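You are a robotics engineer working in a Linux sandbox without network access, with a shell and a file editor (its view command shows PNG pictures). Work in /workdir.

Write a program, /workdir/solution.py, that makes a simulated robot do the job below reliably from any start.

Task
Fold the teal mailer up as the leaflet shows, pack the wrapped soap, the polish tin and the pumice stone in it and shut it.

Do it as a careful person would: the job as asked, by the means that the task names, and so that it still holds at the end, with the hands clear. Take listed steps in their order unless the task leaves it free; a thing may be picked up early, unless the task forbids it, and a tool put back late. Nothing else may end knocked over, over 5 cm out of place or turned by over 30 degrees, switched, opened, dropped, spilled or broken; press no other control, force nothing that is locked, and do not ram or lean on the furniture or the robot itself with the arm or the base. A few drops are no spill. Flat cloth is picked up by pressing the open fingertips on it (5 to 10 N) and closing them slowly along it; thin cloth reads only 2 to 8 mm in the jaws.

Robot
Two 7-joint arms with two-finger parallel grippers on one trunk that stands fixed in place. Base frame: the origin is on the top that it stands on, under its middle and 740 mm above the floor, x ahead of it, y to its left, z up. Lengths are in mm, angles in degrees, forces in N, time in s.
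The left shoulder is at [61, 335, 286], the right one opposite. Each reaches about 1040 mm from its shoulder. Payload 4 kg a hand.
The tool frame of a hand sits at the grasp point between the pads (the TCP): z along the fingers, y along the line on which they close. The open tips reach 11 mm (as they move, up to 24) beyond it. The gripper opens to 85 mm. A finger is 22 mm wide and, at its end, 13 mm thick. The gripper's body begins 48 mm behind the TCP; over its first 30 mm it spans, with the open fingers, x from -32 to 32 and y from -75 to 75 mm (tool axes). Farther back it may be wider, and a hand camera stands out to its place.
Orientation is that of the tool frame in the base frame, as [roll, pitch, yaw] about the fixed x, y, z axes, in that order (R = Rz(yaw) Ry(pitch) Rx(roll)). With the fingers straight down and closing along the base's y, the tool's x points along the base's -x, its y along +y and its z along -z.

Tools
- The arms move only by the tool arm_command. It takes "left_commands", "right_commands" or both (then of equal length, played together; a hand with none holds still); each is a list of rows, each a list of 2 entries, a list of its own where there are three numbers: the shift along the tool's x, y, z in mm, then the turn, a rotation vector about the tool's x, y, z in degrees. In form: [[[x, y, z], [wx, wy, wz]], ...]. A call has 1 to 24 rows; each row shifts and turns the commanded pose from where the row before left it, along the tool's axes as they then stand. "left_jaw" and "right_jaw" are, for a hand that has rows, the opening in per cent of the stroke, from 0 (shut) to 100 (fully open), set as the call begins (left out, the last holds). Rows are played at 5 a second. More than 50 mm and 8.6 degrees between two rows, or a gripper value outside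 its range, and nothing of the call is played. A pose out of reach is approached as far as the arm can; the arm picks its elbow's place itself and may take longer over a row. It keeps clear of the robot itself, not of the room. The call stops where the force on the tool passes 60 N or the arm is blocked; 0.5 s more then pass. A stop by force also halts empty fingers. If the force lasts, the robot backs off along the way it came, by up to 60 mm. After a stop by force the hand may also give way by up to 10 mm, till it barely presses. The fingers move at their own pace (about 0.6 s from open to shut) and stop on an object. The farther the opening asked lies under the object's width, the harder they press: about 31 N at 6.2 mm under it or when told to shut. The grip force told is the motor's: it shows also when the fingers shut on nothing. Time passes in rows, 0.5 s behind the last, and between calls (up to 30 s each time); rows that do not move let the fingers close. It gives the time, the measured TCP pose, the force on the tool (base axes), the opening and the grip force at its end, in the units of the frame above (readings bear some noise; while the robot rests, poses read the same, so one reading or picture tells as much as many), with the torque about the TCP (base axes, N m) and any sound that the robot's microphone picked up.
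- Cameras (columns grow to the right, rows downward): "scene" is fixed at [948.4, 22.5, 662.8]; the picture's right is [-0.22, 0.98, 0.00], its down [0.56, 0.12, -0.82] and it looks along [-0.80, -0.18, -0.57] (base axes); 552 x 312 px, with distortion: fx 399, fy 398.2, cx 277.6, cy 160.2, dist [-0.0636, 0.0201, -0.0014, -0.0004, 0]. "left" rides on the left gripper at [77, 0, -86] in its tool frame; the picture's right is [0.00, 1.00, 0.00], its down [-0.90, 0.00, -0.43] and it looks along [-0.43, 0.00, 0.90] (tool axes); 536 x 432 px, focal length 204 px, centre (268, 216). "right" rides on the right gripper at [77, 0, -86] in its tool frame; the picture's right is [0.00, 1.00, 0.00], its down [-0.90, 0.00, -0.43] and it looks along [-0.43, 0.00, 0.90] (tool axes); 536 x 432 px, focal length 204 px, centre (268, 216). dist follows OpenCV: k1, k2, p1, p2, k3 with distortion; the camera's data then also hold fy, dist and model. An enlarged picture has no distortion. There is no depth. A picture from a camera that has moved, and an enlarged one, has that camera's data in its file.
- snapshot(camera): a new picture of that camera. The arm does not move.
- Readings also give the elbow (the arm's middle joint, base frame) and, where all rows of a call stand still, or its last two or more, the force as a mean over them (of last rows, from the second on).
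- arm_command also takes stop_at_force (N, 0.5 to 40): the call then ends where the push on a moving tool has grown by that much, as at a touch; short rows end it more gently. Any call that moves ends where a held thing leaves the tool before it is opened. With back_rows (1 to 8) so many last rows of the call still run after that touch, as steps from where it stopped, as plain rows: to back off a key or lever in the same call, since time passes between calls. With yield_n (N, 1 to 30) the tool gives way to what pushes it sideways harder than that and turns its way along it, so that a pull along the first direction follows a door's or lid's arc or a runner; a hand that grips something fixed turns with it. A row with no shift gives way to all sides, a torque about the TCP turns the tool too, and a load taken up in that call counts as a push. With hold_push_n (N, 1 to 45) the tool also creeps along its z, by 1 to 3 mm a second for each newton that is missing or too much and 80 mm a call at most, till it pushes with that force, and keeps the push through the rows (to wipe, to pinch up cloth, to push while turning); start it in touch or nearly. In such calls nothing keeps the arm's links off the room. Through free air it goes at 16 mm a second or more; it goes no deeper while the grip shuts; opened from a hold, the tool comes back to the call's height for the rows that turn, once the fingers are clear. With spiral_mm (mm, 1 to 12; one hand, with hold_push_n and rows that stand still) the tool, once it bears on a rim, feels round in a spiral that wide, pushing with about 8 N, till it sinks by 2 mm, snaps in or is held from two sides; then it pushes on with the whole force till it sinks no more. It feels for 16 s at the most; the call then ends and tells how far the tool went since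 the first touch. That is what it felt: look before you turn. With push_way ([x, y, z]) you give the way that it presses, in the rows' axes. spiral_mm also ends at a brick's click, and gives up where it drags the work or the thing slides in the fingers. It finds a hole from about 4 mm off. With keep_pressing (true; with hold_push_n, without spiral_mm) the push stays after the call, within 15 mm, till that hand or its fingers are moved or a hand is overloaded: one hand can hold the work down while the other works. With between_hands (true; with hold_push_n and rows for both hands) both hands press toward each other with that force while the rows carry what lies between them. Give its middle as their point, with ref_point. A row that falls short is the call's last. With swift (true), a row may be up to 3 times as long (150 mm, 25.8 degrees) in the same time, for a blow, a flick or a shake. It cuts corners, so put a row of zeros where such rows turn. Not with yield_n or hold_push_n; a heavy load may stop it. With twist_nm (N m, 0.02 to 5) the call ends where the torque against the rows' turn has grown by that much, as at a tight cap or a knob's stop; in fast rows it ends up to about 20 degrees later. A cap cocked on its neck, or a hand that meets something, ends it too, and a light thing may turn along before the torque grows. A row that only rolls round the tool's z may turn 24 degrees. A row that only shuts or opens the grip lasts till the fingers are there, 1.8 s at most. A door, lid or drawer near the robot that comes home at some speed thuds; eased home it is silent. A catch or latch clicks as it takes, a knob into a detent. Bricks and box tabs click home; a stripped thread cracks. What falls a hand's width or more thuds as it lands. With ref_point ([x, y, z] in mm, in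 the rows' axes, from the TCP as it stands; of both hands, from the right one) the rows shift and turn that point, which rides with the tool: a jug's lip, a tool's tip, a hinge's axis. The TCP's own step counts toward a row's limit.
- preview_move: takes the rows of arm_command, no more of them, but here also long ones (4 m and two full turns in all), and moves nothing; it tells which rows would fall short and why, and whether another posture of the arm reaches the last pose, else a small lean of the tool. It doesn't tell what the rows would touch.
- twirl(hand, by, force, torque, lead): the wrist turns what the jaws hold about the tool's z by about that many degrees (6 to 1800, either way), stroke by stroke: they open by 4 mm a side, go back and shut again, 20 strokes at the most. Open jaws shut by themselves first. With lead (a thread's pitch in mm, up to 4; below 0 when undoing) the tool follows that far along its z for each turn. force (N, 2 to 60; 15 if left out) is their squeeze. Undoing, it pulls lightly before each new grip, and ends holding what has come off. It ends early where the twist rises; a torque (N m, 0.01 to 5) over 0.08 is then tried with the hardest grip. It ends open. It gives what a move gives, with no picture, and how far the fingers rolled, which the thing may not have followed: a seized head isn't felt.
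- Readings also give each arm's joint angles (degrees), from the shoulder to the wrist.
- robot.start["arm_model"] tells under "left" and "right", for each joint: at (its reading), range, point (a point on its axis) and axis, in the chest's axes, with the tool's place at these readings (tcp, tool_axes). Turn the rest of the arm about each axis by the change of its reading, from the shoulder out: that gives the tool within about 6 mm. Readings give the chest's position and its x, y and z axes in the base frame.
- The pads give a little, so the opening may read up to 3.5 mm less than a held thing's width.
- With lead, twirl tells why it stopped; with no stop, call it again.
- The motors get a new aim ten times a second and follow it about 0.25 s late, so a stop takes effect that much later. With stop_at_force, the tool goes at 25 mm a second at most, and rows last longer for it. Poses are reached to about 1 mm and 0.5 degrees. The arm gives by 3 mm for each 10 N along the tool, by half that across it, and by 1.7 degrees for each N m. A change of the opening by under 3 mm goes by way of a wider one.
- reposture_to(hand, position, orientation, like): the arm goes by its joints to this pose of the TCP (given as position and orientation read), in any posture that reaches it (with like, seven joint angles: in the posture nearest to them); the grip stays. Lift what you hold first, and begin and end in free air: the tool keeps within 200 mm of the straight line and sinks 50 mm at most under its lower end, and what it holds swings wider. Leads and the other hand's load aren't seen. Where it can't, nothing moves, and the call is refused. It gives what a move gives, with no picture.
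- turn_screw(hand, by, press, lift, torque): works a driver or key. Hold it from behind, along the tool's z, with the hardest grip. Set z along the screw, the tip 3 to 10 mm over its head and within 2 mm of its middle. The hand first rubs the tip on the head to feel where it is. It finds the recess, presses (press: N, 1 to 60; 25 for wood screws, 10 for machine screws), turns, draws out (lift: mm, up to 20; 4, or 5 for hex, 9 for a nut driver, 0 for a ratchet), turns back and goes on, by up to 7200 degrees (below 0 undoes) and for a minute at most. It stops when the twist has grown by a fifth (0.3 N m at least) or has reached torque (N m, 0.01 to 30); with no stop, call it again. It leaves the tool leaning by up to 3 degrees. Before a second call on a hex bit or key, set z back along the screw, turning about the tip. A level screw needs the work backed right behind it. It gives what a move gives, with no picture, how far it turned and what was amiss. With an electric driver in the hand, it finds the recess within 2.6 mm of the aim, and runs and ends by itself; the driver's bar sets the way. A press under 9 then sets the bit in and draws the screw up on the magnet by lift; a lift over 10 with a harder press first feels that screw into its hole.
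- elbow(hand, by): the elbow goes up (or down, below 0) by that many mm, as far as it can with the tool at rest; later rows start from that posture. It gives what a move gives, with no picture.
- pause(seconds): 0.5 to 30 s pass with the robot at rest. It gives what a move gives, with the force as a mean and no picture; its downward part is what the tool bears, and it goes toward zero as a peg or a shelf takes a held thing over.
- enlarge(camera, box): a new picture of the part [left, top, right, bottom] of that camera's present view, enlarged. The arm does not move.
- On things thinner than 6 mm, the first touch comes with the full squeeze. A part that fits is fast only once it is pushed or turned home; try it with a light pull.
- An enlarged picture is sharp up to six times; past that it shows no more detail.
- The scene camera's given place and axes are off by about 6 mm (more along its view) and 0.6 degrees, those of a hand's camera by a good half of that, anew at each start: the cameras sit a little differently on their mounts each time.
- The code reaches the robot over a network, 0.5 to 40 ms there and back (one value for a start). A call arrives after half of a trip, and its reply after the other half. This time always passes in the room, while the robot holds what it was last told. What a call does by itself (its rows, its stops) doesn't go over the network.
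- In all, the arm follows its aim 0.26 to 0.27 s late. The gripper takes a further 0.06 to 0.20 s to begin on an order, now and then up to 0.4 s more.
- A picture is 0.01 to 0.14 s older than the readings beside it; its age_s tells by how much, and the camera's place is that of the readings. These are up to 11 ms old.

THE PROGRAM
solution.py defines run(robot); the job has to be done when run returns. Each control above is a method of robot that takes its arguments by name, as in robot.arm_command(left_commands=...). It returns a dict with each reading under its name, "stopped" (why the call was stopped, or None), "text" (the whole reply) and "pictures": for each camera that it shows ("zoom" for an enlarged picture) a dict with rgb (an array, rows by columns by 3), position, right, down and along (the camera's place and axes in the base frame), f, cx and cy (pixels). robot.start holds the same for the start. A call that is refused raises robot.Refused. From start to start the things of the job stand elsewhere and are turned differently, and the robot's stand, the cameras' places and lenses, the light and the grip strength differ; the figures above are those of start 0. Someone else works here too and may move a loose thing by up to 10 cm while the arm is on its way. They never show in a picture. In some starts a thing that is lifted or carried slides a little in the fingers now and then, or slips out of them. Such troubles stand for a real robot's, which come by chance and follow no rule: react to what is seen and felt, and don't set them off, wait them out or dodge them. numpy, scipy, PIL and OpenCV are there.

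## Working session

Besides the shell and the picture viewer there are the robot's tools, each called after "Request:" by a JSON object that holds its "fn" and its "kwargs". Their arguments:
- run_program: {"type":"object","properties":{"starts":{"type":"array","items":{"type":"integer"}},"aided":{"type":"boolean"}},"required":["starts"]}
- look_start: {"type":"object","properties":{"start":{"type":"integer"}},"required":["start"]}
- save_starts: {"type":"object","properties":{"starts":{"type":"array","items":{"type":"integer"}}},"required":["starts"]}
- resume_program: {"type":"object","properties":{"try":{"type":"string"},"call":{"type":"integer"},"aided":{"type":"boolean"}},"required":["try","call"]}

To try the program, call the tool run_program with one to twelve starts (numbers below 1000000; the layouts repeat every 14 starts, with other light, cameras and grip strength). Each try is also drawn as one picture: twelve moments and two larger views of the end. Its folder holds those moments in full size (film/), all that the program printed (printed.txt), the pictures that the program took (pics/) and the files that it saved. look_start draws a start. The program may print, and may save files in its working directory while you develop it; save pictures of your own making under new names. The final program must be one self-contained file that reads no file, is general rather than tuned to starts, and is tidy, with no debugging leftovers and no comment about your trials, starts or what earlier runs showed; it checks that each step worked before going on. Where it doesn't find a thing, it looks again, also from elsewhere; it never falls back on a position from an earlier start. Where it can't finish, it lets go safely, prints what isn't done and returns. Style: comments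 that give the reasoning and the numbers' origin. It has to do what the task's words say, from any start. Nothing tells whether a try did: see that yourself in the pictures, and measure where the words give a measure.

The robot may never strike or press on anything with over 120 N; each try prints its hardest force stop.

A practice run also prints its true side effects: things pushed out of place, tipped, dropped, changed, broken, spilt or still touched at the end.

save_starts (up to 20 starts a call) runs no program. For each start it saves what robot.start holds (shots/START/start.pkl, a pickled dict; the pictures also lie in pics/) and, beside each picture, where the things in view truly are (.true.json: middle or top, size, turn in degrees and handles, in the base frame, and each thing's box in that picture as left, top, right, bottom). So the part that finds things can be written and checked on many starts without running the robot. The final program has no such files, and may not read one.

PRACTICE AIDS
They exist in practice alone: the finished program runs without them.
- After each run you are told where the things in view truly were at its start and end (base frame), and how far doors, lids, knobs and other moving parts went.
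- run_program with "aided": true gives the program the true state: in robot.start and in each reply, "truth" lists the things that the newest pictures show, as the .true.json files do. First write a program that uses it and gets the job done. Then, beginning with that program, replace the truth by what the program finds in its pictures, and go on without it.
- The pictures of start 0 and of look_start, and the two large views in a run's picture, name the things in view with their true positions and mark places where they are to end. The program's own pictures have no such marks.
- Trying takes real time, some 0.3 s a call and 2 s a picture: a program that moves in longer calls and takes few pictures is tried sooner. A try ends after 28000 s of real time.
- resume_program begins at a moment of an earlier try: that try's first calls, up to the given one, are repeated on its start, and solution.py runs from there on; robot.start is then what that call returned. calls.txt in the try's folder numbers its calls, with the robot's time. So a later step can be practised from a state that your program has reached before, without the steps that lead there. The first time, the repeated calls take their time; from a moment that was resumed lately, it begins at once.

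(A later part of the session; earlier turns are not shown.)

```bash
cd /workdir; f(){ sed 's/stopped in//; s/(\(left\|right\) hand): the \(.....\).*/\2/; s/([rl]F[^)]*)//'; }; W=230 ./lg 065_start36 10 | grep -v "recover\|elbow\|look#" | tail -24 | f | cut -c1-120; echo;  W=230 ./lg 065_start36 11 | grep " roll L" | f| cut -c1-120; echo; W=230 ./lg 065_start32 9 | grep " roll L" | tail -12 | head -4| f| cut -c1-120; echo; W=230 ./lg 065_start32 12 | tail -12 | f| cut -c1-120;  grep -h "click" runs/065_start3[69]/log.txt | f | cut -c1-130
```

```text
408 536s roll L[89,13,44] F[2,-2,2] w36.0  [-1,7],2.5 riw=111 bw=78 
409 537s roll L[90,12,45] F[2,0,3] w33.7 [-1,8],1.5 rwt=47 STOP  row 2 force
410 538s bear L[93,12,42] F[9,-1,15] w19.5  [-2,8],1.5 row=90 rbe=92 
411 539s bear L[93,12,42] F[11,-1,23] w17.8 [-2,8],1.5 riw=114 
412 539s bear L[94,12,41] F[13,0,26] w17.4  [-2,8],1.5 rwt=49 
413 540s bear L[94,12,39] F[14,0,27] w16.9  [-2,8],1.5 rwt=51 
414 541s bear L[94,12,36] F[13,1,26] w16.6  [-2,8],1.5 rwt=53 bw=80 
415 542s bear L[94,12,33] F[13,2,24] w16.2  [-2,8],1.5 rwt=55 
416 543s bear L[96,12,26] F[13,-2,16] w11.1  [-3,7],1.5 riw=122 rfe=90 rbe=90 
417 544s bear L[95,12,23] F[15,0,18] w10.8  [-3,7],1.5 
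418 544s bear L[96,12,18] F[14,-1,19] w10.8  [-3,7],1.5 
419 545s bear L[95,13,16] F[15,2,26] w11.7  [-3,7],1.5 rwt=56 
420 546s bear L[95,13,15] F[16,3,29] w11.1  [-3,7],1.5 
421 546s bear L[95,12,14] F[18,1,37] w10.8  [-4,7],1.5 riw=120 rwt=58 bw=81 
422 547s bear L[95,12,14] F[18,3,39] w10.5  [-4,7],1.5 riw=118 rwt=61 
423 548s bear L[95,12,14] F[15,2,21] w10.5  [-4,7],2.5 rwt=63 
424 549s bear L[95,12,14] F[11,1,9] w10.3  [-4,7],2.5 riw=116 
425 550s bear L[95,12,14] F[9,0,3] w10.3  [-4,7],2.5 
426 551s bear L[95,13,14] F[9,-1,0] w10.3  [-4,7],2.5 
427 552s roll L[90,11,18] F[0,0,5] w44.6 [-1,7],1.5 riw=98 rwt=54 
428 554s roll L[93,-35,82] F[0,0,0] w44.6 [0,6],0.5 riw=71 rwt=35 row=52 rbe=88 
FAILED the side wall's tabs did not catch
464 reposture_to right [-21,0,-52,105,0,75,-61] 
470 reposture_to right [50,7,-1,108,0,65,0] 

497 623s roll L[244,3,36] F[0,0,1] w54.8  [0,-1],-0.2 
498 629s roll L[126,4,78] F[1,-1,0] w54.8  [0,-1],-0.2 
499 633s roll L[88,2,40] F[19,3,9] w63.0  [-5,-3],-0.2 rwt=44 riw=88 row=91 rbe=94 rfe=108 
500 634s roll L[93,1,39] F[14,1,7] w60.0  [-6,-3],-0.2 rwt=47 riw=95 rfe=102 
501 636s roll L[97,1,36] F[10,1,5] w54.1  [-5,-3],-0.2 rwt=50 riw=104 rfe=97 
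502 638s roll L[100,24,38] F[4,-1,7] w55.7  [-5,-1],0.8 rwt=47 riw=114 rbe=92 rfe=94 
503 644s roll L[100,25,38] F[4,-1,5] w54.5  [-5,-1],0.8 rwt=50 bw=80 
504 650s roll L[101,25,38] F[6,0,6] w54.3  [-5,-1],0.8 
505 652s roll L[100,25,20] F[8,1,14] w56.0  [-5,-1],0.8 rwt=55 
528 671s roll L[99,25,19] F[0,-2,0] w44.4  [-2,0],-0.2 row=89 riw=97 rwt=65 
529 673s roll L[103,-23,82] F[0,0,-2] w44.1  [-1,-2],-0.2 riw=71 rwt=43 row=52 rbe=85 

351 430s roll L[240,-1,102] F[1,0,0] w54.2  [-1,-1],0.4 
354 431s roll L[241,1,41] F[0,0,0] w54.2  [0,0],0.3 
355 437s roll L[125,-1,76] F[1,0,1] w54.2  [0,0],0.3 rwt=9 riw=26 row=89 
356 441s roll L[78,0,41] F[-1,1,3] w57.3  [-1,0],0.3 riw=60 rwt=58 rbe=96 

467 594s roll  R[-80,0,38] F[0,0,2] w54.5 [1,-2],-0.0 liw=38 lwt=82 
468 595s roll  R[-86,-1,34] F[0,1,2] w39.0 [1,-2],-0.0 lwt=88 liw=47 low=88 lbe=89 
469 597s roll R[-93,0,32] F[-1,-1,0] w26.2 [0,-2],-0.0 liw=65 lfe=90 STOP  row 2 held 
470 598s roll L[100,-1,24] F[-3,-1,9] w9.3 [0,-2],-0.0 
471 598s roll  R[-92,-1,31] F[0,0,2] w26.2 [0,-2],-0.0 
472 600s roll  R[-98,27,34] F[5,-2,2] w23.1 [1,1],-2.0 liw=78 
473 602s roll  R[-99,27,36] F[1,-2,4] w9.5 [1,1],-2.0 lwt=72 liw=108 low=90 
474 605s roll  R[-99,26,35] F[4,-1,0] w9.5 [1,0],-1.0 
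475 606s roll R[-100,27,34] F[3,-2,0] w9.5 [0,1],-1.0 lwt=80 liw=100 : click,click STOP  row 3 force
476 607s roll R[-101,27,36] F[0,0,-1] w43.6 [2,0],-1.0 
477 608s roll R[-99,-23,100] F[0,0,0] w43.6 [2,0],-0.0 
 look#479 [281.2 22.1 120.1] [1,-3],-0.1 share 0.90 lfe=93/90 bw=86/83 lbe=93/90 l=-31/-30 low=90/90 lwt=81/80 liw=99/99
621 775s bear L[100,26,14] F[8,2,41] w9.7 dM=[0, 3],0.4 riw=100 rwt=80 : click, click  
711 907s roll  R[-100,26,15] F[2,-1,10] w9.7 dM=[0, 2],-1.1 liw=98 lwt=82 : click, click  
370 471s bear L[101,25,13] F[1,1,2] w10.3 dM=[1, 5],1.1 riw=100 rwt=80 : click, click STOP  row 1 held 
458 608s roll  R[-100,27,15] F[1,0,9] w9.7 dM=[-1, -1],-0.3 liw=98 lwt=83 : click, click  
```

```bash
cd /workdir; W=330 ./lg 065_start31 6 | grep -v "look#\| bear " | head -12 | cut -c1-330; W=330 ./lg 065_start31 9 | grep -v "look#\| bear " | head -14 | cut -c1-330;  W=330 ./lg 065_start39 17 | grep -v "look#\| bear " | head -18 | tail -10| cut -c1-330; grep -h "roll .*[LR]\[-*\(7[6-9]\|8[0-2]\),-*[0-9],[34].\]" runs/065*/log.txt | sed 's/.*dM=//' 
```

```text
=== 6 fold the first front ear call 186 t 244 cpu 20
 plan 0.85 at [248.3 -72. 105. ] left [las=15 tur=90 sid=0 ahe=0 for=0] hold [u=-70 v=-56.5 cam=180 for=0 sid=0] 0.9s
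192 249s take R[-69,-57,30] F[0,0,-1] w60.2 [0,2],-0.2 
193 251s take R[-70,-56,25] F[0,0,2] w2.8 [-2,1],0.8 fw=90 bw=81 
194 255s bring R[-88,21,25] F[-1,1,3] w2.8 [0,5],-50.2 bw=79 
 plan 0.10 at [248.6 -72.8 105.2] stay left [las=15 tur=90 sid=0 ahe=0 for=0] hold [u=-70 v=-56.5 cam=180 for=0 sid=0] 0.3s
199 preview left hand would fall short: row 8,9,10,11 (row 8: the arm would meet the robot's body; short by 8.0 mm and 0.0 degrees; another posture of the arm reaches the last pose)
FAILED the left hand finds no way
200 259s recover R[-69,-55,27] F[0,0,0] w44.1 [-1,2],-0.2 fw=77 
201 261s recover R[-69,-56,97] F[0,0,0] w44.1 [-1,2],-0.2 
206 elbow right [24,11,29,102,-6,68,-53] 
207 preview left hand would fall short: row 1 (row 1: joint 6,7 at its end (1 is at the shoulder); short by 66.0 mm and 11.0 degrees; another posture of the arm reaches the last pose)
=== 9 roll the first side wall call 316 t 391 cpu 42
 plan 0.10 at [271.5 -96.3 89.6] stay left [tur=0 sid=0 for=10] hold [u=-70 v=-56.5 cam=180 for=0 sid=0] 0.1s
318 preview left hand would fall short: row 1 (row 1: joint 6,7 at its end (1 is at the shoulder); short by 26.0 mm and 67.0 degrees; another posture of the arm reaches the last pose)
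319 preview left hand would fall short: row 2 (row 2: joint 6,7 at its end (1 is at the shoulder); short by 29.0 mm and 69.0 degrees; another posture of the arm reaches the last pose)
320 preview left hand would fall short: row 3,4,5,6 (row 3: joint 6,7 at its end (1 is at the shoulder); short by 7.0 mm and 15.0 degrees; another posture of the arm reaches the last pose)
321 preview left hand would fall short: row 2 (row 2: joint 6,7 at its end (1 is at the shoulder); short by 30.0 mm and 68.0 degrees; another posture of the arm reaches the last pose)
FAILED the left hand finds no way
322 394s recover L[136,9,155] F[-1,1,0] w0.0 (rF[0,2,15]) [-2,-3],0.4 
323 396s recover R[-69,-60,25] F[-1,0,0] w44.1 [-2,-3],0.4 fw=77 
324 398s recover R[-70,-61,95] F[0,0,1] w44.1 [-2,-3],0.4 
329 elbow right [11,11,31,102,-6,68,-53] 
330 preview left hand would fall short: row 1 (row 1: joint 6,7 at its end (1 is at the shoulder); short by 107.0 mm and 17.0 degrees; another posture of the arm reaches the last pose)
331 preview left hand would fall short: row 2 (row 2: joint 6,7 at its end (1 is at the shoulder); short by 107.0 mm and 17.0 degrees; another posture of the arm reaches the last pose)
332 preview left hand would fall short: row 4,5,6 (row 4: joint 6,7 at its end (1 is at the shoulder); short by 31.0 mm and 5.0 degrees; another posture of the arm reaches the last pose)
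584 745s pick R[225,319,7] F[0,0,1] w58.5 [1,0],-0.1 
585 747s pick R[225,319,4] F[0,0,0] w35.8 [1,0],-0.1 
586 748s pick R[225,321,45] F[0,0,-1] w35.8 [1,0],-0.1 
590 elbow left [-47,30,22,75,-10,77,69] 
FAILED the right hand finds no way
591 753s recover R[224,321,119] F[-1,0,0] w35.8 [1,0],-0.1 
595 elbow right [88,44,-14,78,11,60,135] 
596 758s set_down R[223,318,16] F[-1,0,-1] w35.8 [1,0],-0.1 
597 760s set_down R[223,318,4] F[0,1,1] w35.8 [1,0],-0.1 
598 761s set_down R[224,318,5] F[1,0,0] w44.2 [1,0],-0.1 
[-1, 0],0.3 riw=60 rwt=58 rbe=96   
[1, -2],-0.0 liw=38 lwt=82   
[-1, 1],0.5 riw=55 rwt=60 rbe=97   
[0, 1],0.4 riw=76 rwt=48 row=87 rbe=89   
[3, -1],-0.1 liw=40 lwt=84 low=90   
[0, 0],0.1 riw=54 rwt=65 rbe=96   
[-1, -2],-0.3 liw=35 lwt=87 lfe=94   
```

```bash
cd /workdir; grep "==\|Could\|NO WAY\|cpu\|!!" /tmp/simA.txt | cut -c1-220 | head -60
```

```text
== layout 0 [ 136. -167.   48.]
NO WAY right from [234. 148.  69.] -98 to [-118. -130.  124.] 180 [ 0.5 -0.  -0.9] partner [501. 586. 270.] [ 0.  0. -1.] None [ 195.7 -137.1   47.7]
NO WAY right from [234. 148.  69.] -98 to [-118. -130.  124.] 180 [ 0.5 -0.  -0.9] partner [501. 586. 270.] [ 0.  0. -1.] None [ 195.7 -137.1   47.7]
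Could not raise the back wall: the right hand finds no way
NO WAY right from [234. 148.  69.] -98 to [-118. -130.  124.] 180 [ 0.5 -0.  -0.9] partner [501. 586. 270.] [ 0.  0. -1.] None [ 195.7 -137.1   47.7]
NO WAY right from [234. 148.  69.] -98 to [-118. -130.  124.] 180 [ 0.5 -0.  -0.9] partner [501. 586. 270.] [ 0.  0. -1.] None [ 195.7 -137.1   47.7]
Could not raise the back wall: the right hand finds no way
NO WAY right from [234. 148.  69.] -98 to [-118. -130.  124.] 180 [ 0.5 -0.  -0.9] partner [501. 586. 270.] [ 0.  0. -1.] None [ 195.7 -137.1   47.7]
NO WAY right from [234. 148.  69.] -98 to [-118. -130.  124.] 180 [ 0.5 -0.  -0.9] partner [501. 586. 270.] [ 0.  0. -1.] None [ 195.7 -137.1   47.7]
Could not raise the back wall: the right hand finds no way
NO WAY right from [234. 148.  69.] -98 to [-118. -130.  124.] 180 [ 0.5 -0.  -0.9] partner [501. 586. 270.] [ 0.  0. -1.] None [ 195.7 -137.1   47.7]
NO WAY right from [234. 148.  69.] -98 to [-118. -130.  124.] 180 [ 0.5 -0.  -0.9] partner [501. 586. 270.] [ 0.  0. -1.] None [ 195.7 -137.1   47.7]
Could not raise the back wall: the right hand finds no way
  cpu 51 robot 205
== layout 2 [ 203. -387.   98.]
Could not raise the back wall: the pumice stone can't be set aside
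Could not raise the back wall: the pumice stone can't be set aside
Could not raise the back wall: the pumice stone can't be set aside
Could not raise the back wall: the pumice stone can't be set aside
  cpu 46 robot 123
== layout 5 [237.  23.  84.]
Could not pack the pumice stone: the pumice stone can't be set aside
Could not pack the pumice stone: the pumice stone can't be set aside
Could not pack the pumice stone: the pumice stone can't be set aside
Could not pack the pumice stone: the pumice stone can't be set aside
  cpu 60 robot 413
== layout 6 [ 164. -127.   28.]
NO WAY right from [296.  61.  65.] 174 to [-178. -130.  120.] -135 [ 0.  0. -1.] partner [429. 331. 270.] [ 0.  0. -1.] None [ 164.4 -126.8   27.9]
NO WAY right from [296.  61.  65.] 174 to [-178. -130.  120.] -135 [ 0.  0. -1.] partner [380. 516. 270.] [ 0.  0. -1.] None [ 164.4 -126.8   27.9]
Could not lift the front wall: the right hand finds no way
NO WAY right from [296.  61.  65.] 174 to [-178. -130.  120.] -135 [ 0.  0. -1.] partner [380. 516. 270.] [ 0.  0. -1.] None [ 164.4 -126.8   27.9]
NO WAY right from [296.  61.  65.] 174 to [-178. -130.  120.] -135 [ 0.  0. -1.] partner [380. 516. 270.] [ 0.  0. -1.] None [ 164.4 -126.8   27.9]
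Could not lift the front wall: the right hand finds no way
NO WAY right from [296.  61.  65.] 174 to [-178. -130.  120.] -135 [ 0.  0. -1.] partner [380. 516. 270.] [ 0.  0. -1.] None [ 164.4 -126.8   27.9]
NO WAY right from [296.  61.  65.] 174 to [-178. -130.  120.] -135 [ 0.  0. -1.] partner [380. 516. 270.] [ 0.  0. -1.] None [ 164.4 -126.8   27.9]
Could not lift the front wall: the right hand finds no way
NO WAY right from [296.  61.  65.] 174 to [-178. -130.  120.] -135 [ 0.  0. -1.] partner [380. 516. 270.] [ 0.  0. -1.] None [ 164.4 -126.8   27.9]
NO WAY right from [296.  61.  65.] 174 to [-178. -130.  120.] -135 [ 0.  0. -1.] partner [380. 516. 270.] [ 0.  0. -1.] None [ 164.4 -126.8   27.9]
Could not lift the front wall: the right hand finds no way
  cpu 23 robot 74
== layout 7 [ 166. -194.   46.]
Could not raise the back wall: the mailer can't be brought to its place
Could not raise the back wall: the mailer can't be brought to its place
Could not raise the back wall: the mailer can't be brought to its place
Could not raise the back wall: the mailer can't be brought to its place
  cpu 49 robot 111
== layout 12 [185. -98.  95.]
  cpu 44 robot 575
== layout 13 [ 270. -368.   89.]
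      !! slack left -11 let_go 1218
Could not raise the back wall: the pumice stone can't be set aside
Could not raise the back wall: the pumice stone can't be set aside
Could not raise the back wall: the pumice stone can't be set aside
Could not raise the back wall: the pumice stone can't be set aside
  cpu 27 robot 80
```

```bash
cd /workdir; wc -l s/*.py; cat s/geo.py s/rig.py
```

```text
   257 s/eyes.py
   273 s/geo.py
   332 s/handle.py
   304 s/plan.py
   202 s/rig.py
   510 s/steps.py
   113 s/watch.py
  1991 total
"""Folds the teal mailer, packs the soap, the polish tin and the pumice stone, and shuts it.

The mailer's frame has its origin under the middle of the floor panel, u along the floor's length and
v toward the lid. Lengths are in mm, angles in degrees, forces in N.

A crease springs back: it rests at about 0.6 of the angle that it was held at. So every flap is folded
far beyond its place. One hand does that while the other holds the card. The hands are bulky and the
arms stand close to the work, so before each step a planner chooses where the mailer is to lie, which
hand works and how both are turned. The cameras then fit a model of the card to its teal outline.
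"""
import contextlib
import functools
import itertools
from types import SimpleNamespace

import cv2
import numpy as np
from scipy import ndimage
from scipy.spatial import cKDTree
from scipy.spatial.transform import Rotation

U, V, Z = np.eye(3)
HANDS = ("left", "right")


class Failed(Exception):
    """A step did not work."""


def sn(a):
    return np.sin(np.radians(a))


def cs(a):
    return np.cos(np.radians(a))


def size(v):
    return np.linalg.norm(v, axis=-1)


def unit(v):
    return np.asarray(v, float) / size(v)[..., None]


def bearing(v):
    return np.degrees(np.arctan2(v[1], v[0]))


def heading(deg):
    return np.array([cs(deg), sn(deg), 0])


def rot(axis, deg):
    x, y, z = unit(axis)
    k = np.array([[0, -z, y], [z, 0, -x], [-y, x, 0]])
    return np.eye(3) + sn(deg) * k + (1 - cs(deg)) * k @ k


def wrap(deg):
    return (deg + 180) % 360 - 180


def ramp(values, zero, one):
    return np.clip((values - zero) / (one - zero), 0, 1)


def other(hand):
    return HANDS[hand == "left"]


def shifted(pose, by):
    return pose[0] + by, pose[1]


def lifted(points, z):
    points = np.asarray(points, float)
    return np.concatenate([points, np.full(points.shape[:-1] + (1,), z)], -1)


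def thinned(points, step):
    return points[np.unique((points / step).round(), axis=0, return_index=True)[1]]


def table(*columns):
    """All combinations, one in each row."""
    return np.array(list(itertools.product(*columns)), float).reshape(-1, len(columns))


class Frame:
    """A place and a turn on the bench."""

    def __init__(self, x, y, yaw):
        self.c, self.yaw, self.R, self.row = np.array([x, y, 0.0]), yaw, rot(Z, yaw), np.array([[x, y, yaw]], float)

    def out(self, p):
        return np.asarray(p, float) @ self.R.T + self.c

    def inv(self, p):
        return (np.asarray(p, float) - self.c) @ self.R

    def pose(self, pose):
        return self.out(pose[0]), self.R @ pose[1]

    def local(self, pose):
        return self.inv(pose[0]), self.R.T @ pose[1]

    def toward(self, goal):
        """Places on the straight way to another frame."""
        way = goal.row - self.row
        way[0, 2] = wrap(way[0, 2])
        return self.row + np.linspace(0, 1, 2 + int(self.off(goal.row)[0] / 20))[:, None] * way

    def off(self, places):
        """About how far a corner of the box is from where it would be at these places."""
        return size(places[:, :2] - self.c[:2]) + 2 * abs(wrap(places[:, 2] - self.yaw))


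def spins(places):
    """Many frames at once are `places`: rows of x, y and yaw."""
    c, s = cs(places[:, 2]), sn(places[:, 2])
    return np.stack([c, -s, 0 * c, s, c, 0 * c, 0 * c, 0 * c, 0 * c + 1], 1).reshape(-1, 3, 3)


def spread(places, points):
    return points @ spins(places).transpose(0, 2, 1) + lifted(places[:, None, :2], 0)


# --------------------------------------------------------------- the mailer
def mirrored(half):
    return half + [(-u, v) for u, v in half[::-1]]


# The blank, measured in pictures; the card is 3 mm thick. name: (parent, point on the crease, axis, outline)
# The floor's own angle tips it up about the back crease. Each end strip is outer wall, top and inner wall.
PANELS = {
    "floor": (None, (0, 56.5), -U, mirrored([(103.5, -56.5), (103.5, 56.5)])),
    "front": ("floor", (0, -56.5), -U, mirrored([(11, -116.5), (100, -116.5), (100, -56.5)])),
    "back": ("floor", (0, 56.5), U, mirrored([(100, 56.5), (100, 117.5)])),
    "lid": ("back", (0, 117.5), U, mirrored([(92, 117.5), (92, 226.5)])),
    "tuck": ("lid", (0, 226.5), U, mirrored([(87, 226.5), (87, 268), (83, 277), (75, 280.5)])),
}
EAR = [(100, 59.5), (151, 59.5), (151, 98.5), (126, 113), (100, 114)]
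for side in (1, -1):
    for flap, carrier, crease, outline in (
        ("front ear", "front", 100, [(u, -v) for u, v in EAR]),
        ("back ear", "back", 100, EAR),
        ("outer", "floor", 103.5, [(103.5, -57), (164, -57), (164, 57), (103.5, 57)]),
        ("top", ("outer", side), 164, [(164, -54), (170.5, -53), (170.5, 53), (164, 54)]),
        ("inner", ("top", side), 170.5, [(170.5, -53), (229, -50), (229, 50), (170.5, 53)]),
        ("wing", "lid", 92, [(92, 120), (108, 124), (126, 141), (143, 166), (143, 201), (92, 219)]),
    ):
        PANELS[flap, side] = (carrier, (side * crease, 0), -side * V, [(side * u, v) for u, v in outline])


def along_outline(corners, step):
    corners = np.asarray(corners, float)
    return np.vstack([np.linspace(a, b, max(1, int(size(b - a) / step)), endpoint=False)
                      for a, b in zip(corners, np.roll(corners, -1, 0))])


def depth_in(corners, points):
    polygon = np.asarray(corners, np.float32)
    return np.array([cv2.pointPolygonTest(polygon, (float(u), float(v)), True) for u, v in points])


def face_of(corners, step=14):
    spans = [np.arange(a + step / 2, b, step) for a, b in zip(np.min(corners, 0), np.max(corners, 0))]
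    inside = table(*spans)
    return lifted(np.vstack([along_outline(corners, step / 2), inside[depth_in(corners, inside) > 0]]), 1.5)


def rim_of(corners):
    points = along_outline(corners, 6)
    ahead = np.roll(points, -1, 0) - points
    return np.stack([lifted(points + ahead / 2, 0), lifted(points + ahead / 2, 3), lifted(points + ahead, 0)], 1)


FACES = {name: face_of(panel[3]) for name, panel in PANELS.items()}
RIMS = {name: rim_of(panel[3]) for name, panel in PANELS.items()}
CORNERS = {name: np.vstack([lifted(panel[3], 0), lifted(panel[3], 3)]) for name, panel in PANELS.items()}


def placed(folds):
    """For each panel, the (R, t) that carries it from the flat blank to where the fold angles put it."""
    moves = {None: (np.eye(3), folds.get("slide", 0) * V)}
    for name, (parent, pivot, axis, _) in PANELS.items():
        R, t = moves[parent]
        pivot = np.array([*pivot, 1.5])
        Q = R @ rot(axis, folds[name]) if folds.get(name) else R
        moves[name] = Q, R @ pivot + t - Q @ pivot
    return {name: moves[name] for name in PANELS}


def folded(points, folds):
    return [points[name] @ R.T + t for name, (R, t) in placed(folds).items()]


def card(folds):
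    return np.vstack(folded(FACES, folds))


# -------------------------------------------------------------- the gripper
def tip_z(width):
    """How far the tips reach beyond the TCP: they swing on 57 mm links."""
    return np.sqrt(57.15 ** 2 - (width / 2 - 5.5) ** 2) - 32.9


def tool(camera, forward=0, side=0):
    """Fingers down, camera toward that azimuth; then the wrist leans to -v and to +u."""
    x = heading(camera)
    return rot(U, forward) @ rot(V, side) @ np.column_stack([x, np.cross(-Z, x), -Z])


def tips_at(point, R, width):
    """The pose that puts the middle between the fingertips on a point."""
    return np.asarray(point, float) - R[:, 2] * tip_z(width), R


def pad_at(point, R, width, toward):
    """The pose that puts the tip of one pad, the one on the side `toward`, on a point."""
    return tips_at(np.asarray(point, float) - R[:, 1] * np.sign(R[:, 1] @ toward) * width / 2, R, width)


FINGERS = 8  # so many of the hull's boxes are the fingers


def hull(width):
    """The hand as boxes (x0, x1, y0, y1, z0, z1) in the tool frame, measured in pictures of it."""
    h, t = width / 2, tip_z(width)
    half = [(-11, 11, h, h + 6, t - 37, t), (-11, 11, h, h + 15, t - 44, t - 7),
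            (-11, 11, h, h + 21, t - 44, t - 20), (-11, 11, h, h + 27, t - 44, t - 33),
            (-11, 11, h + 10, h + 31, t - 57, t - 44), (-15, 15, 0.6 * h + 2, h + 13, -48, t - 44),
            (-19, 19, 0, 0.6 * h + 20, -70, -48), (-16, 16, 57, 75, -92, -35), (-14, 14, 30, 60, -92, -78)]
    boxes = [b for x0, x1, y0, y1, z0, z1 in half for b in ((x0, x1, y0, y1, z0, z1), (x0, x1, -y1, -y0, z0, z1))]
    return np.array(boxes + [(-30, 30, -30, 30, -75, -48), (-38, 38, -38, 38, -150, -75), (-58, -38, -14, 14, -115, -75),
                             (38, 91, -13, 13, -108, -72), (38, 85, -43, 43, -165, -130), (-44, 44, -44, 44, -340, -150)], float)


# The edges of one finger, from the tip of its pad's face; it lies toward +y, and its back slopes by 22 degrees.
FINGER = np.array([(x, y, -z) for x in (-11, -4, 4, 11) for z in np.arange(0, 52, 3.5)
                   for y in (0, np.interp(z, (0, 7, 51), (6.5, 13, 31)))])
SHUT = np.vstack([FINGER, FINGER * (1, -1, 1)])


def touching(name, folds, at, R, shape):
    """Where a shape that is turned by R just touches a panel's outer face, opposite the blank's point `at`."""
    Q, t = placed(folds)[name]
    local = shape @ R.T @ Q
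    depth = depth_in(PANELS[name][3], local[:, :2] + at)
    return Q @ (*at, -local[depth >= min(-1, depth.max()), 2].max()) + t


def gap(pose, boxes, points):
    """Least distance from points to the boxes of a hand; below 0 inside."""
    p = (points - pose[0]) @ pose[1]
    p = p[(abs(p[:, :2]).max(1) < 125) & (p[:, 2] < 70)]
    d = np.maximum(boxes[:, None, 0::2] - p, p - boxes[:, None, 1::2])
    return (size(np.maximum(d, 0)) + np.minimum(d.max(2), 0)).min(initial=30)


def points_on(boxes, shares=(0, 1)):
    return boxes[:, None, 0::2] + table(shares, shares, shares) * (boxes[:, None, 1::2] - boxes[:, None, 0::2])


@functools.cache
def skin_at(width):
    return thinned(np.vstack([*points_on(hull(width)[:-6]), *points_on(hull(width)[-6:], (0, 0.5, 1))]), 5)


def skin(pose, width):
    """Points all over a hand."""
    return skin_at(round(width)) @ pose[1].T + pose[0]


# ----------------------------------------------------------------- the arms
UPPER_ARM, FOREARM, WRIST = 421, 314, 310  # shoulder to elbow to wrist to TCP, from the arm model
MAST_PLATE = np.array([(-30, 75, -30, 30, 50, 95)])  # a camera mast has its foot at the origin; this juts out of it


def from_mast(points):
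    """The level distance from the mast's middle, which leans back. Nothing may get behind it."""
    return np.hypot(np.maximum(0, points[..., 0] + 20 + 0.13 * points[..., 2]), points[..., 1])


def joints(shoulder, p, R):
    """Elbow and wrist for tool poses, with the elbow at its highest."""
    wrist = p - WRIST * R[..., 2]
    span, ahead = size(wrist - shoulder)[..., None], unit(wrist - shoulder)
    along = np.minimum(UPPER_ARM, (UPPER_ARM ** 2 - FOREARM ** 2 + span ** 2) / (2 * span))
    up = np.sqrt(np.maximum(0, UPPER_ARM ** 2 - along ** 2))
    return shoulder + along * ahead + up * unit(Z - ahead * ahead[..., 2:]), wrist


def links(shoulder, p, R):
    """Points along the middle of the arm, from the shoulder to the gripper's body."""
    chain = np.broadcast_arrays(shoulder, *joints(shoulder, p, R), p - 150 * R[..., 2])
    return np.concatenate([np.linspace(a, b, n, axis=-2) for a, b, n in zip(chain, chain[1:], (9, 8, 4))], -2)


def slack(shoulder, p, R):
    """How far poses are from the arm's limits, in mm or half degrees; below 0 out of reach.

    The elbow's stop keeps the wrist 245 mm from the shoulder, the wrist bends by 117 degrees, and
    the last joint has its stop where the camera points to the inside of that bend."""
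    elbow, wrist = joints(shoulder, p, R)
    span, fore = size(wrist - shoulder), unit(wrist - elbow)
    bend = np.degrees(np.arccos(np.clip((fore * R[..., 2]).sum(-1), -1, 1)))
    inside = 0.15 * (shoulder - wrist) * (1, 1, 0) / span[..., None] - fore
    roll = abs(np.degrees(np.arctan2((inside * R[..., 1]).sum(-1), (inside * R[..., 0]).sum(-1))))
    return np.minimum(np.minimum(span - 258, 722 - span), np.minimum(2 * (110 - bend), roll - 15))


def tube(a, b, radius):
    across = np.linalg.svd([b - a])[2][1:]
    return (np.linspace(a, b, 12)[:, None] + radius * np.array([heading(t)[:2] for t in range(0, 360, 30)]) @ across).reshape(-1, 3)


def between(start, path, mm, deg):
    """Poses along a path, no more than so many mm and degrees apart."""
    (p, R), out = start, []
    for q, Q in path:
        turn = Rotation.from_matrix(R.T @ Q).as_rotvec()
        n = max(1, int(np.ceil(max(size(q - p) / mm, np.degrees(size(turn)) / deg) - 1e-6)))
        shares = np.arange(1, n + 1)[:, None] / n
        out += zip(p + (q - p) * shares, R @ Rotation.from_rotvec(turn * shares).as_matrix())
        p, R = q, Q
    return out


def as_rows(start, poses):
    return [[(R.T @ (q - p)).tolist(), Rotation.from_matrix(R.T @ Q).as_rotvec(degrees=True).tolist()]
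            for (p, R), (q, Q) in zip([start] + poses, poses)]


class Rig:
    """The robot, driven by poses in the base frame. `aim` is the pose that each hand was last told, `loaded` the hand with one of the goods."""

    def __init__(self, robot):
        self.robot, self.now, self.heard, self.loaded = robot, robot.start, "", None
        self.chest = np.array(robot.start["chest axes"], float), np.array(robot.start["chest position"], float)
        self.shoulder = {}
        for hand in HANDS:
            points = self.chain(hand)[0]
            self.shoulder[hand] = np.array([*points[0, :2], points[1, 2]])
        self.aim = {hand: self.pose(hand) for hand in HANDS}

    def pose(self, hand):
        turn = Rotation.from_euler("xyz", self.now[hand + "_orientation"], degrees=True)
        return np.array(self.now[hand + "_position"], float), turn.as_matrix()

    def force(self, hand):
        return np.array(self.now[hand + "_ft_force"], float)

    def width(self, hand):
        return float(np.clip(self.now[hand + "_width"], 0, 85))

    def chain(self, hand):
        """Where the joints are now, and their axes."""
        model = self.robot.start["arm_model"][hand]
        R, t, points, axes = self.chest[0].T, self.chest[1], [], []
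        for point, axis, turn in zip(model["point"], model["axis"], np.subtract(self.now[hand + "_joint angles"], model["at"])):
            points.append(R @ point + t)
            axes.append(R @ axis)
            R = R @ rot(axis, turn)
            t = points[-1] - R @ point
        return np.array(points), np.array(axes)

    def parts(self, camera):
        """The robot as that camera may see it: convex clouds of points."""
        parts = [tube(Z * 0, Z * 55, 52), tube(np.array([-25, 0, 55]), np.array([-115, 0, 700]), 30), *points_on(MAST_PLATE)]
        for hand in HANDS:
            (p, R), boxes, points = self.pose(hand), hull(self.width(hand)), self.chain(hand)[0]
            spine = [self.shoulder[hand] * (1, 1, 0), self.shoulder[hand], points[3], points[5], p - 150 * R[:, 2]]
            parts += [tube(a, b, 52) for a, b in zip(spine, spine[1:3 if hand == camera else 5])]
            parts += list(points_on(boxes[:-5 if hand == camera else -1]) @ R.T + p)
        return parts

    def call(self, name, **arguments):
        try:
            self.now = {**self.now, **getattr(self.robot, name)(**arguments)}
        except self.robot.Refused as refusal:
            raise Failed(f"the robot refused: {refusal}") from refusal
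        self.heard += self.now["text"]
        return self.now

    def move(self, paths, mm=45, deg=8, jaws=None, **options):
        """Follows a path with one hand or both; `jaws` are openings in mm. False if it ended at an awaited touch."""
        poses = {hand: between(self.aim[hand], path, mm, deg) for hand, path in paths.items()}
        count = max(map(len, poses.values()))
        poses = {hand: p + p[-1:] * (count - len(p)) for hand, p in poses.items()}
        jaws = {hand + "_jaw": float(np.clip(width / 0.85, 0, 100)) for hand, width in (jaws or {}).items()}
        for first in range(0, count, 24):
            part = {hand: p[first:first + 24] for hand, p in poses.items()}
            rows = {hand + "_commands": as_rows(self.aim[hand], p) for hand, p in part.items()}
            stopped = self.call("arm_command", **rows, **jaws, **options)["stopped"]
            self.aim.update({hand: p[-1] for hand, p in part.items()})
            if stopped or "out of reach" in self.now["text"]:
                idle = {hand: [self.aim[hand]] for hand in HANDS if hand not in paths}
                self.aim = {hand: self.pose(hand) for hand in HANDS}  # a stop also ends the other hand's push
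                if stopped and "held thing" in stopped and self.loaded not in paths:
                    # Spread fingers that come off the card read like a grip that lets go. Grips on card are checked by their width.
                    row = min(count - 1, first + int(stopped.split("row ")[1].split()[0]) - 1)
                    if idle:
                        self.move(idle, 5)
                    return self.move({hand: p[row:] for hand, p in poses.items()}, mm, deg, **options)
                if stopped and "held thing" not in stopped and "stop_at_force" in options:
                    return False
                raise Failed(stopped or "a pose was out of reach")
            jaws = {}
        return True

    def shift(self, hand, by, **options):
        return self.move({hand: [shifted(self.aim[hand], by)]}, **options)

    def jaws(self, hand, width, rows=3):
        self.move({hand: [self.aim[hand]] * rows}, jaws={hand: width})

    def bear(self, hand, force):
        """Lowers or lifts a hand till it bears down with that force; the arm gives 0.3 mm a newton. Gives the way that it took."""
        way = 0 * Z
        for _ in range(8):
            missing = force - self.force(hand)[2]
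            if abs(missing) < 3:
                return way
            step = -Z * np.clip(missing, -30, 30) * 0.28
            self.shift(hand, step)
            way = way + step
        if force > 5 and self.force(hand)[2] < force / 2:
            raise Failed("there is nothing to bear on")
        return way

    def reaches(self, hand, path):
        """Asks the robot whether its arm can follow a path from where it is."""
        poses = between(self.aim[hand], path, 1000, 100)
        poses = [poses[i] for i in np.unique(np.linspace(0, len(poses) - 1, 24).round().astype(int))]
        try:
            return "fall short" not in self.robot.preview_move(**{hand + "_commands": as_rows(self.aim[hand], poses)})["text"]
        except self.robot.Refused:
            return False

    def settle(self, hand):
        """In free air: takes out what a stop has left between the aim and the real pose."""
        goal = self.aim[hand]
        for _ in range(3):
            p, R = self.pose(hand)
            if size(p - goal[0]) < 2.2 and Rotation.from_matrix(R.T @ goal[1]).magnitude() < np.radians(1.1):
                return
            if size(self.force(hand)) > 12:
                break
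            self.aim[hand] = p, R
            self.move({hand: [goal]})
        raise Failed("the arm was held up on its way")

    def unwind(self):
        """Turns the hands till their last joints are in the middle of their range."""
        paths = {}
        for hand, (p, R) in self.aim.items():
            needed = -self.now[hand + "_joint angles"][6] * np.sign(self.chain(hand)[1][6, 2])
            turn = needed + wrap(bearing(p - self.shoulder[hand]) - bearing(R[:, 0]) - needed)
            paths[hand] = [(p, rot(Z, turn * i / 4) @ R) for i in range(1, 5)]
        self.move(paths)
        for hand in HANDS:
            self.straighten(hand)

    def straighten(self, hand):
        """Long moves twist the upper arm and let the elbow sink. Lifts it; in the open, also undoes a half turn of the upper arm."""
        if abs(self.now[hand + "_joint angles"][2]) > 12:
            self.call("elbow", hand=hand, by=300)
        turn, bend, twist, elbow, _, *wrist = self.now[hand + "_joint angles"]
        if abs(twist) > 50 and self.aim[hand][0][2] > 200:
            with contextlib.suppress(Failed):
                self.call("reposture_to", hand=hand, position=self.now[hand + "_position"], orientation=self.now[hand + "_orientation"],
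                          like=[wrap(turn - twist), abs(bend), 0, elbow, 0, *wrist])
            self.aim[hand] = self.pose(hand)
```

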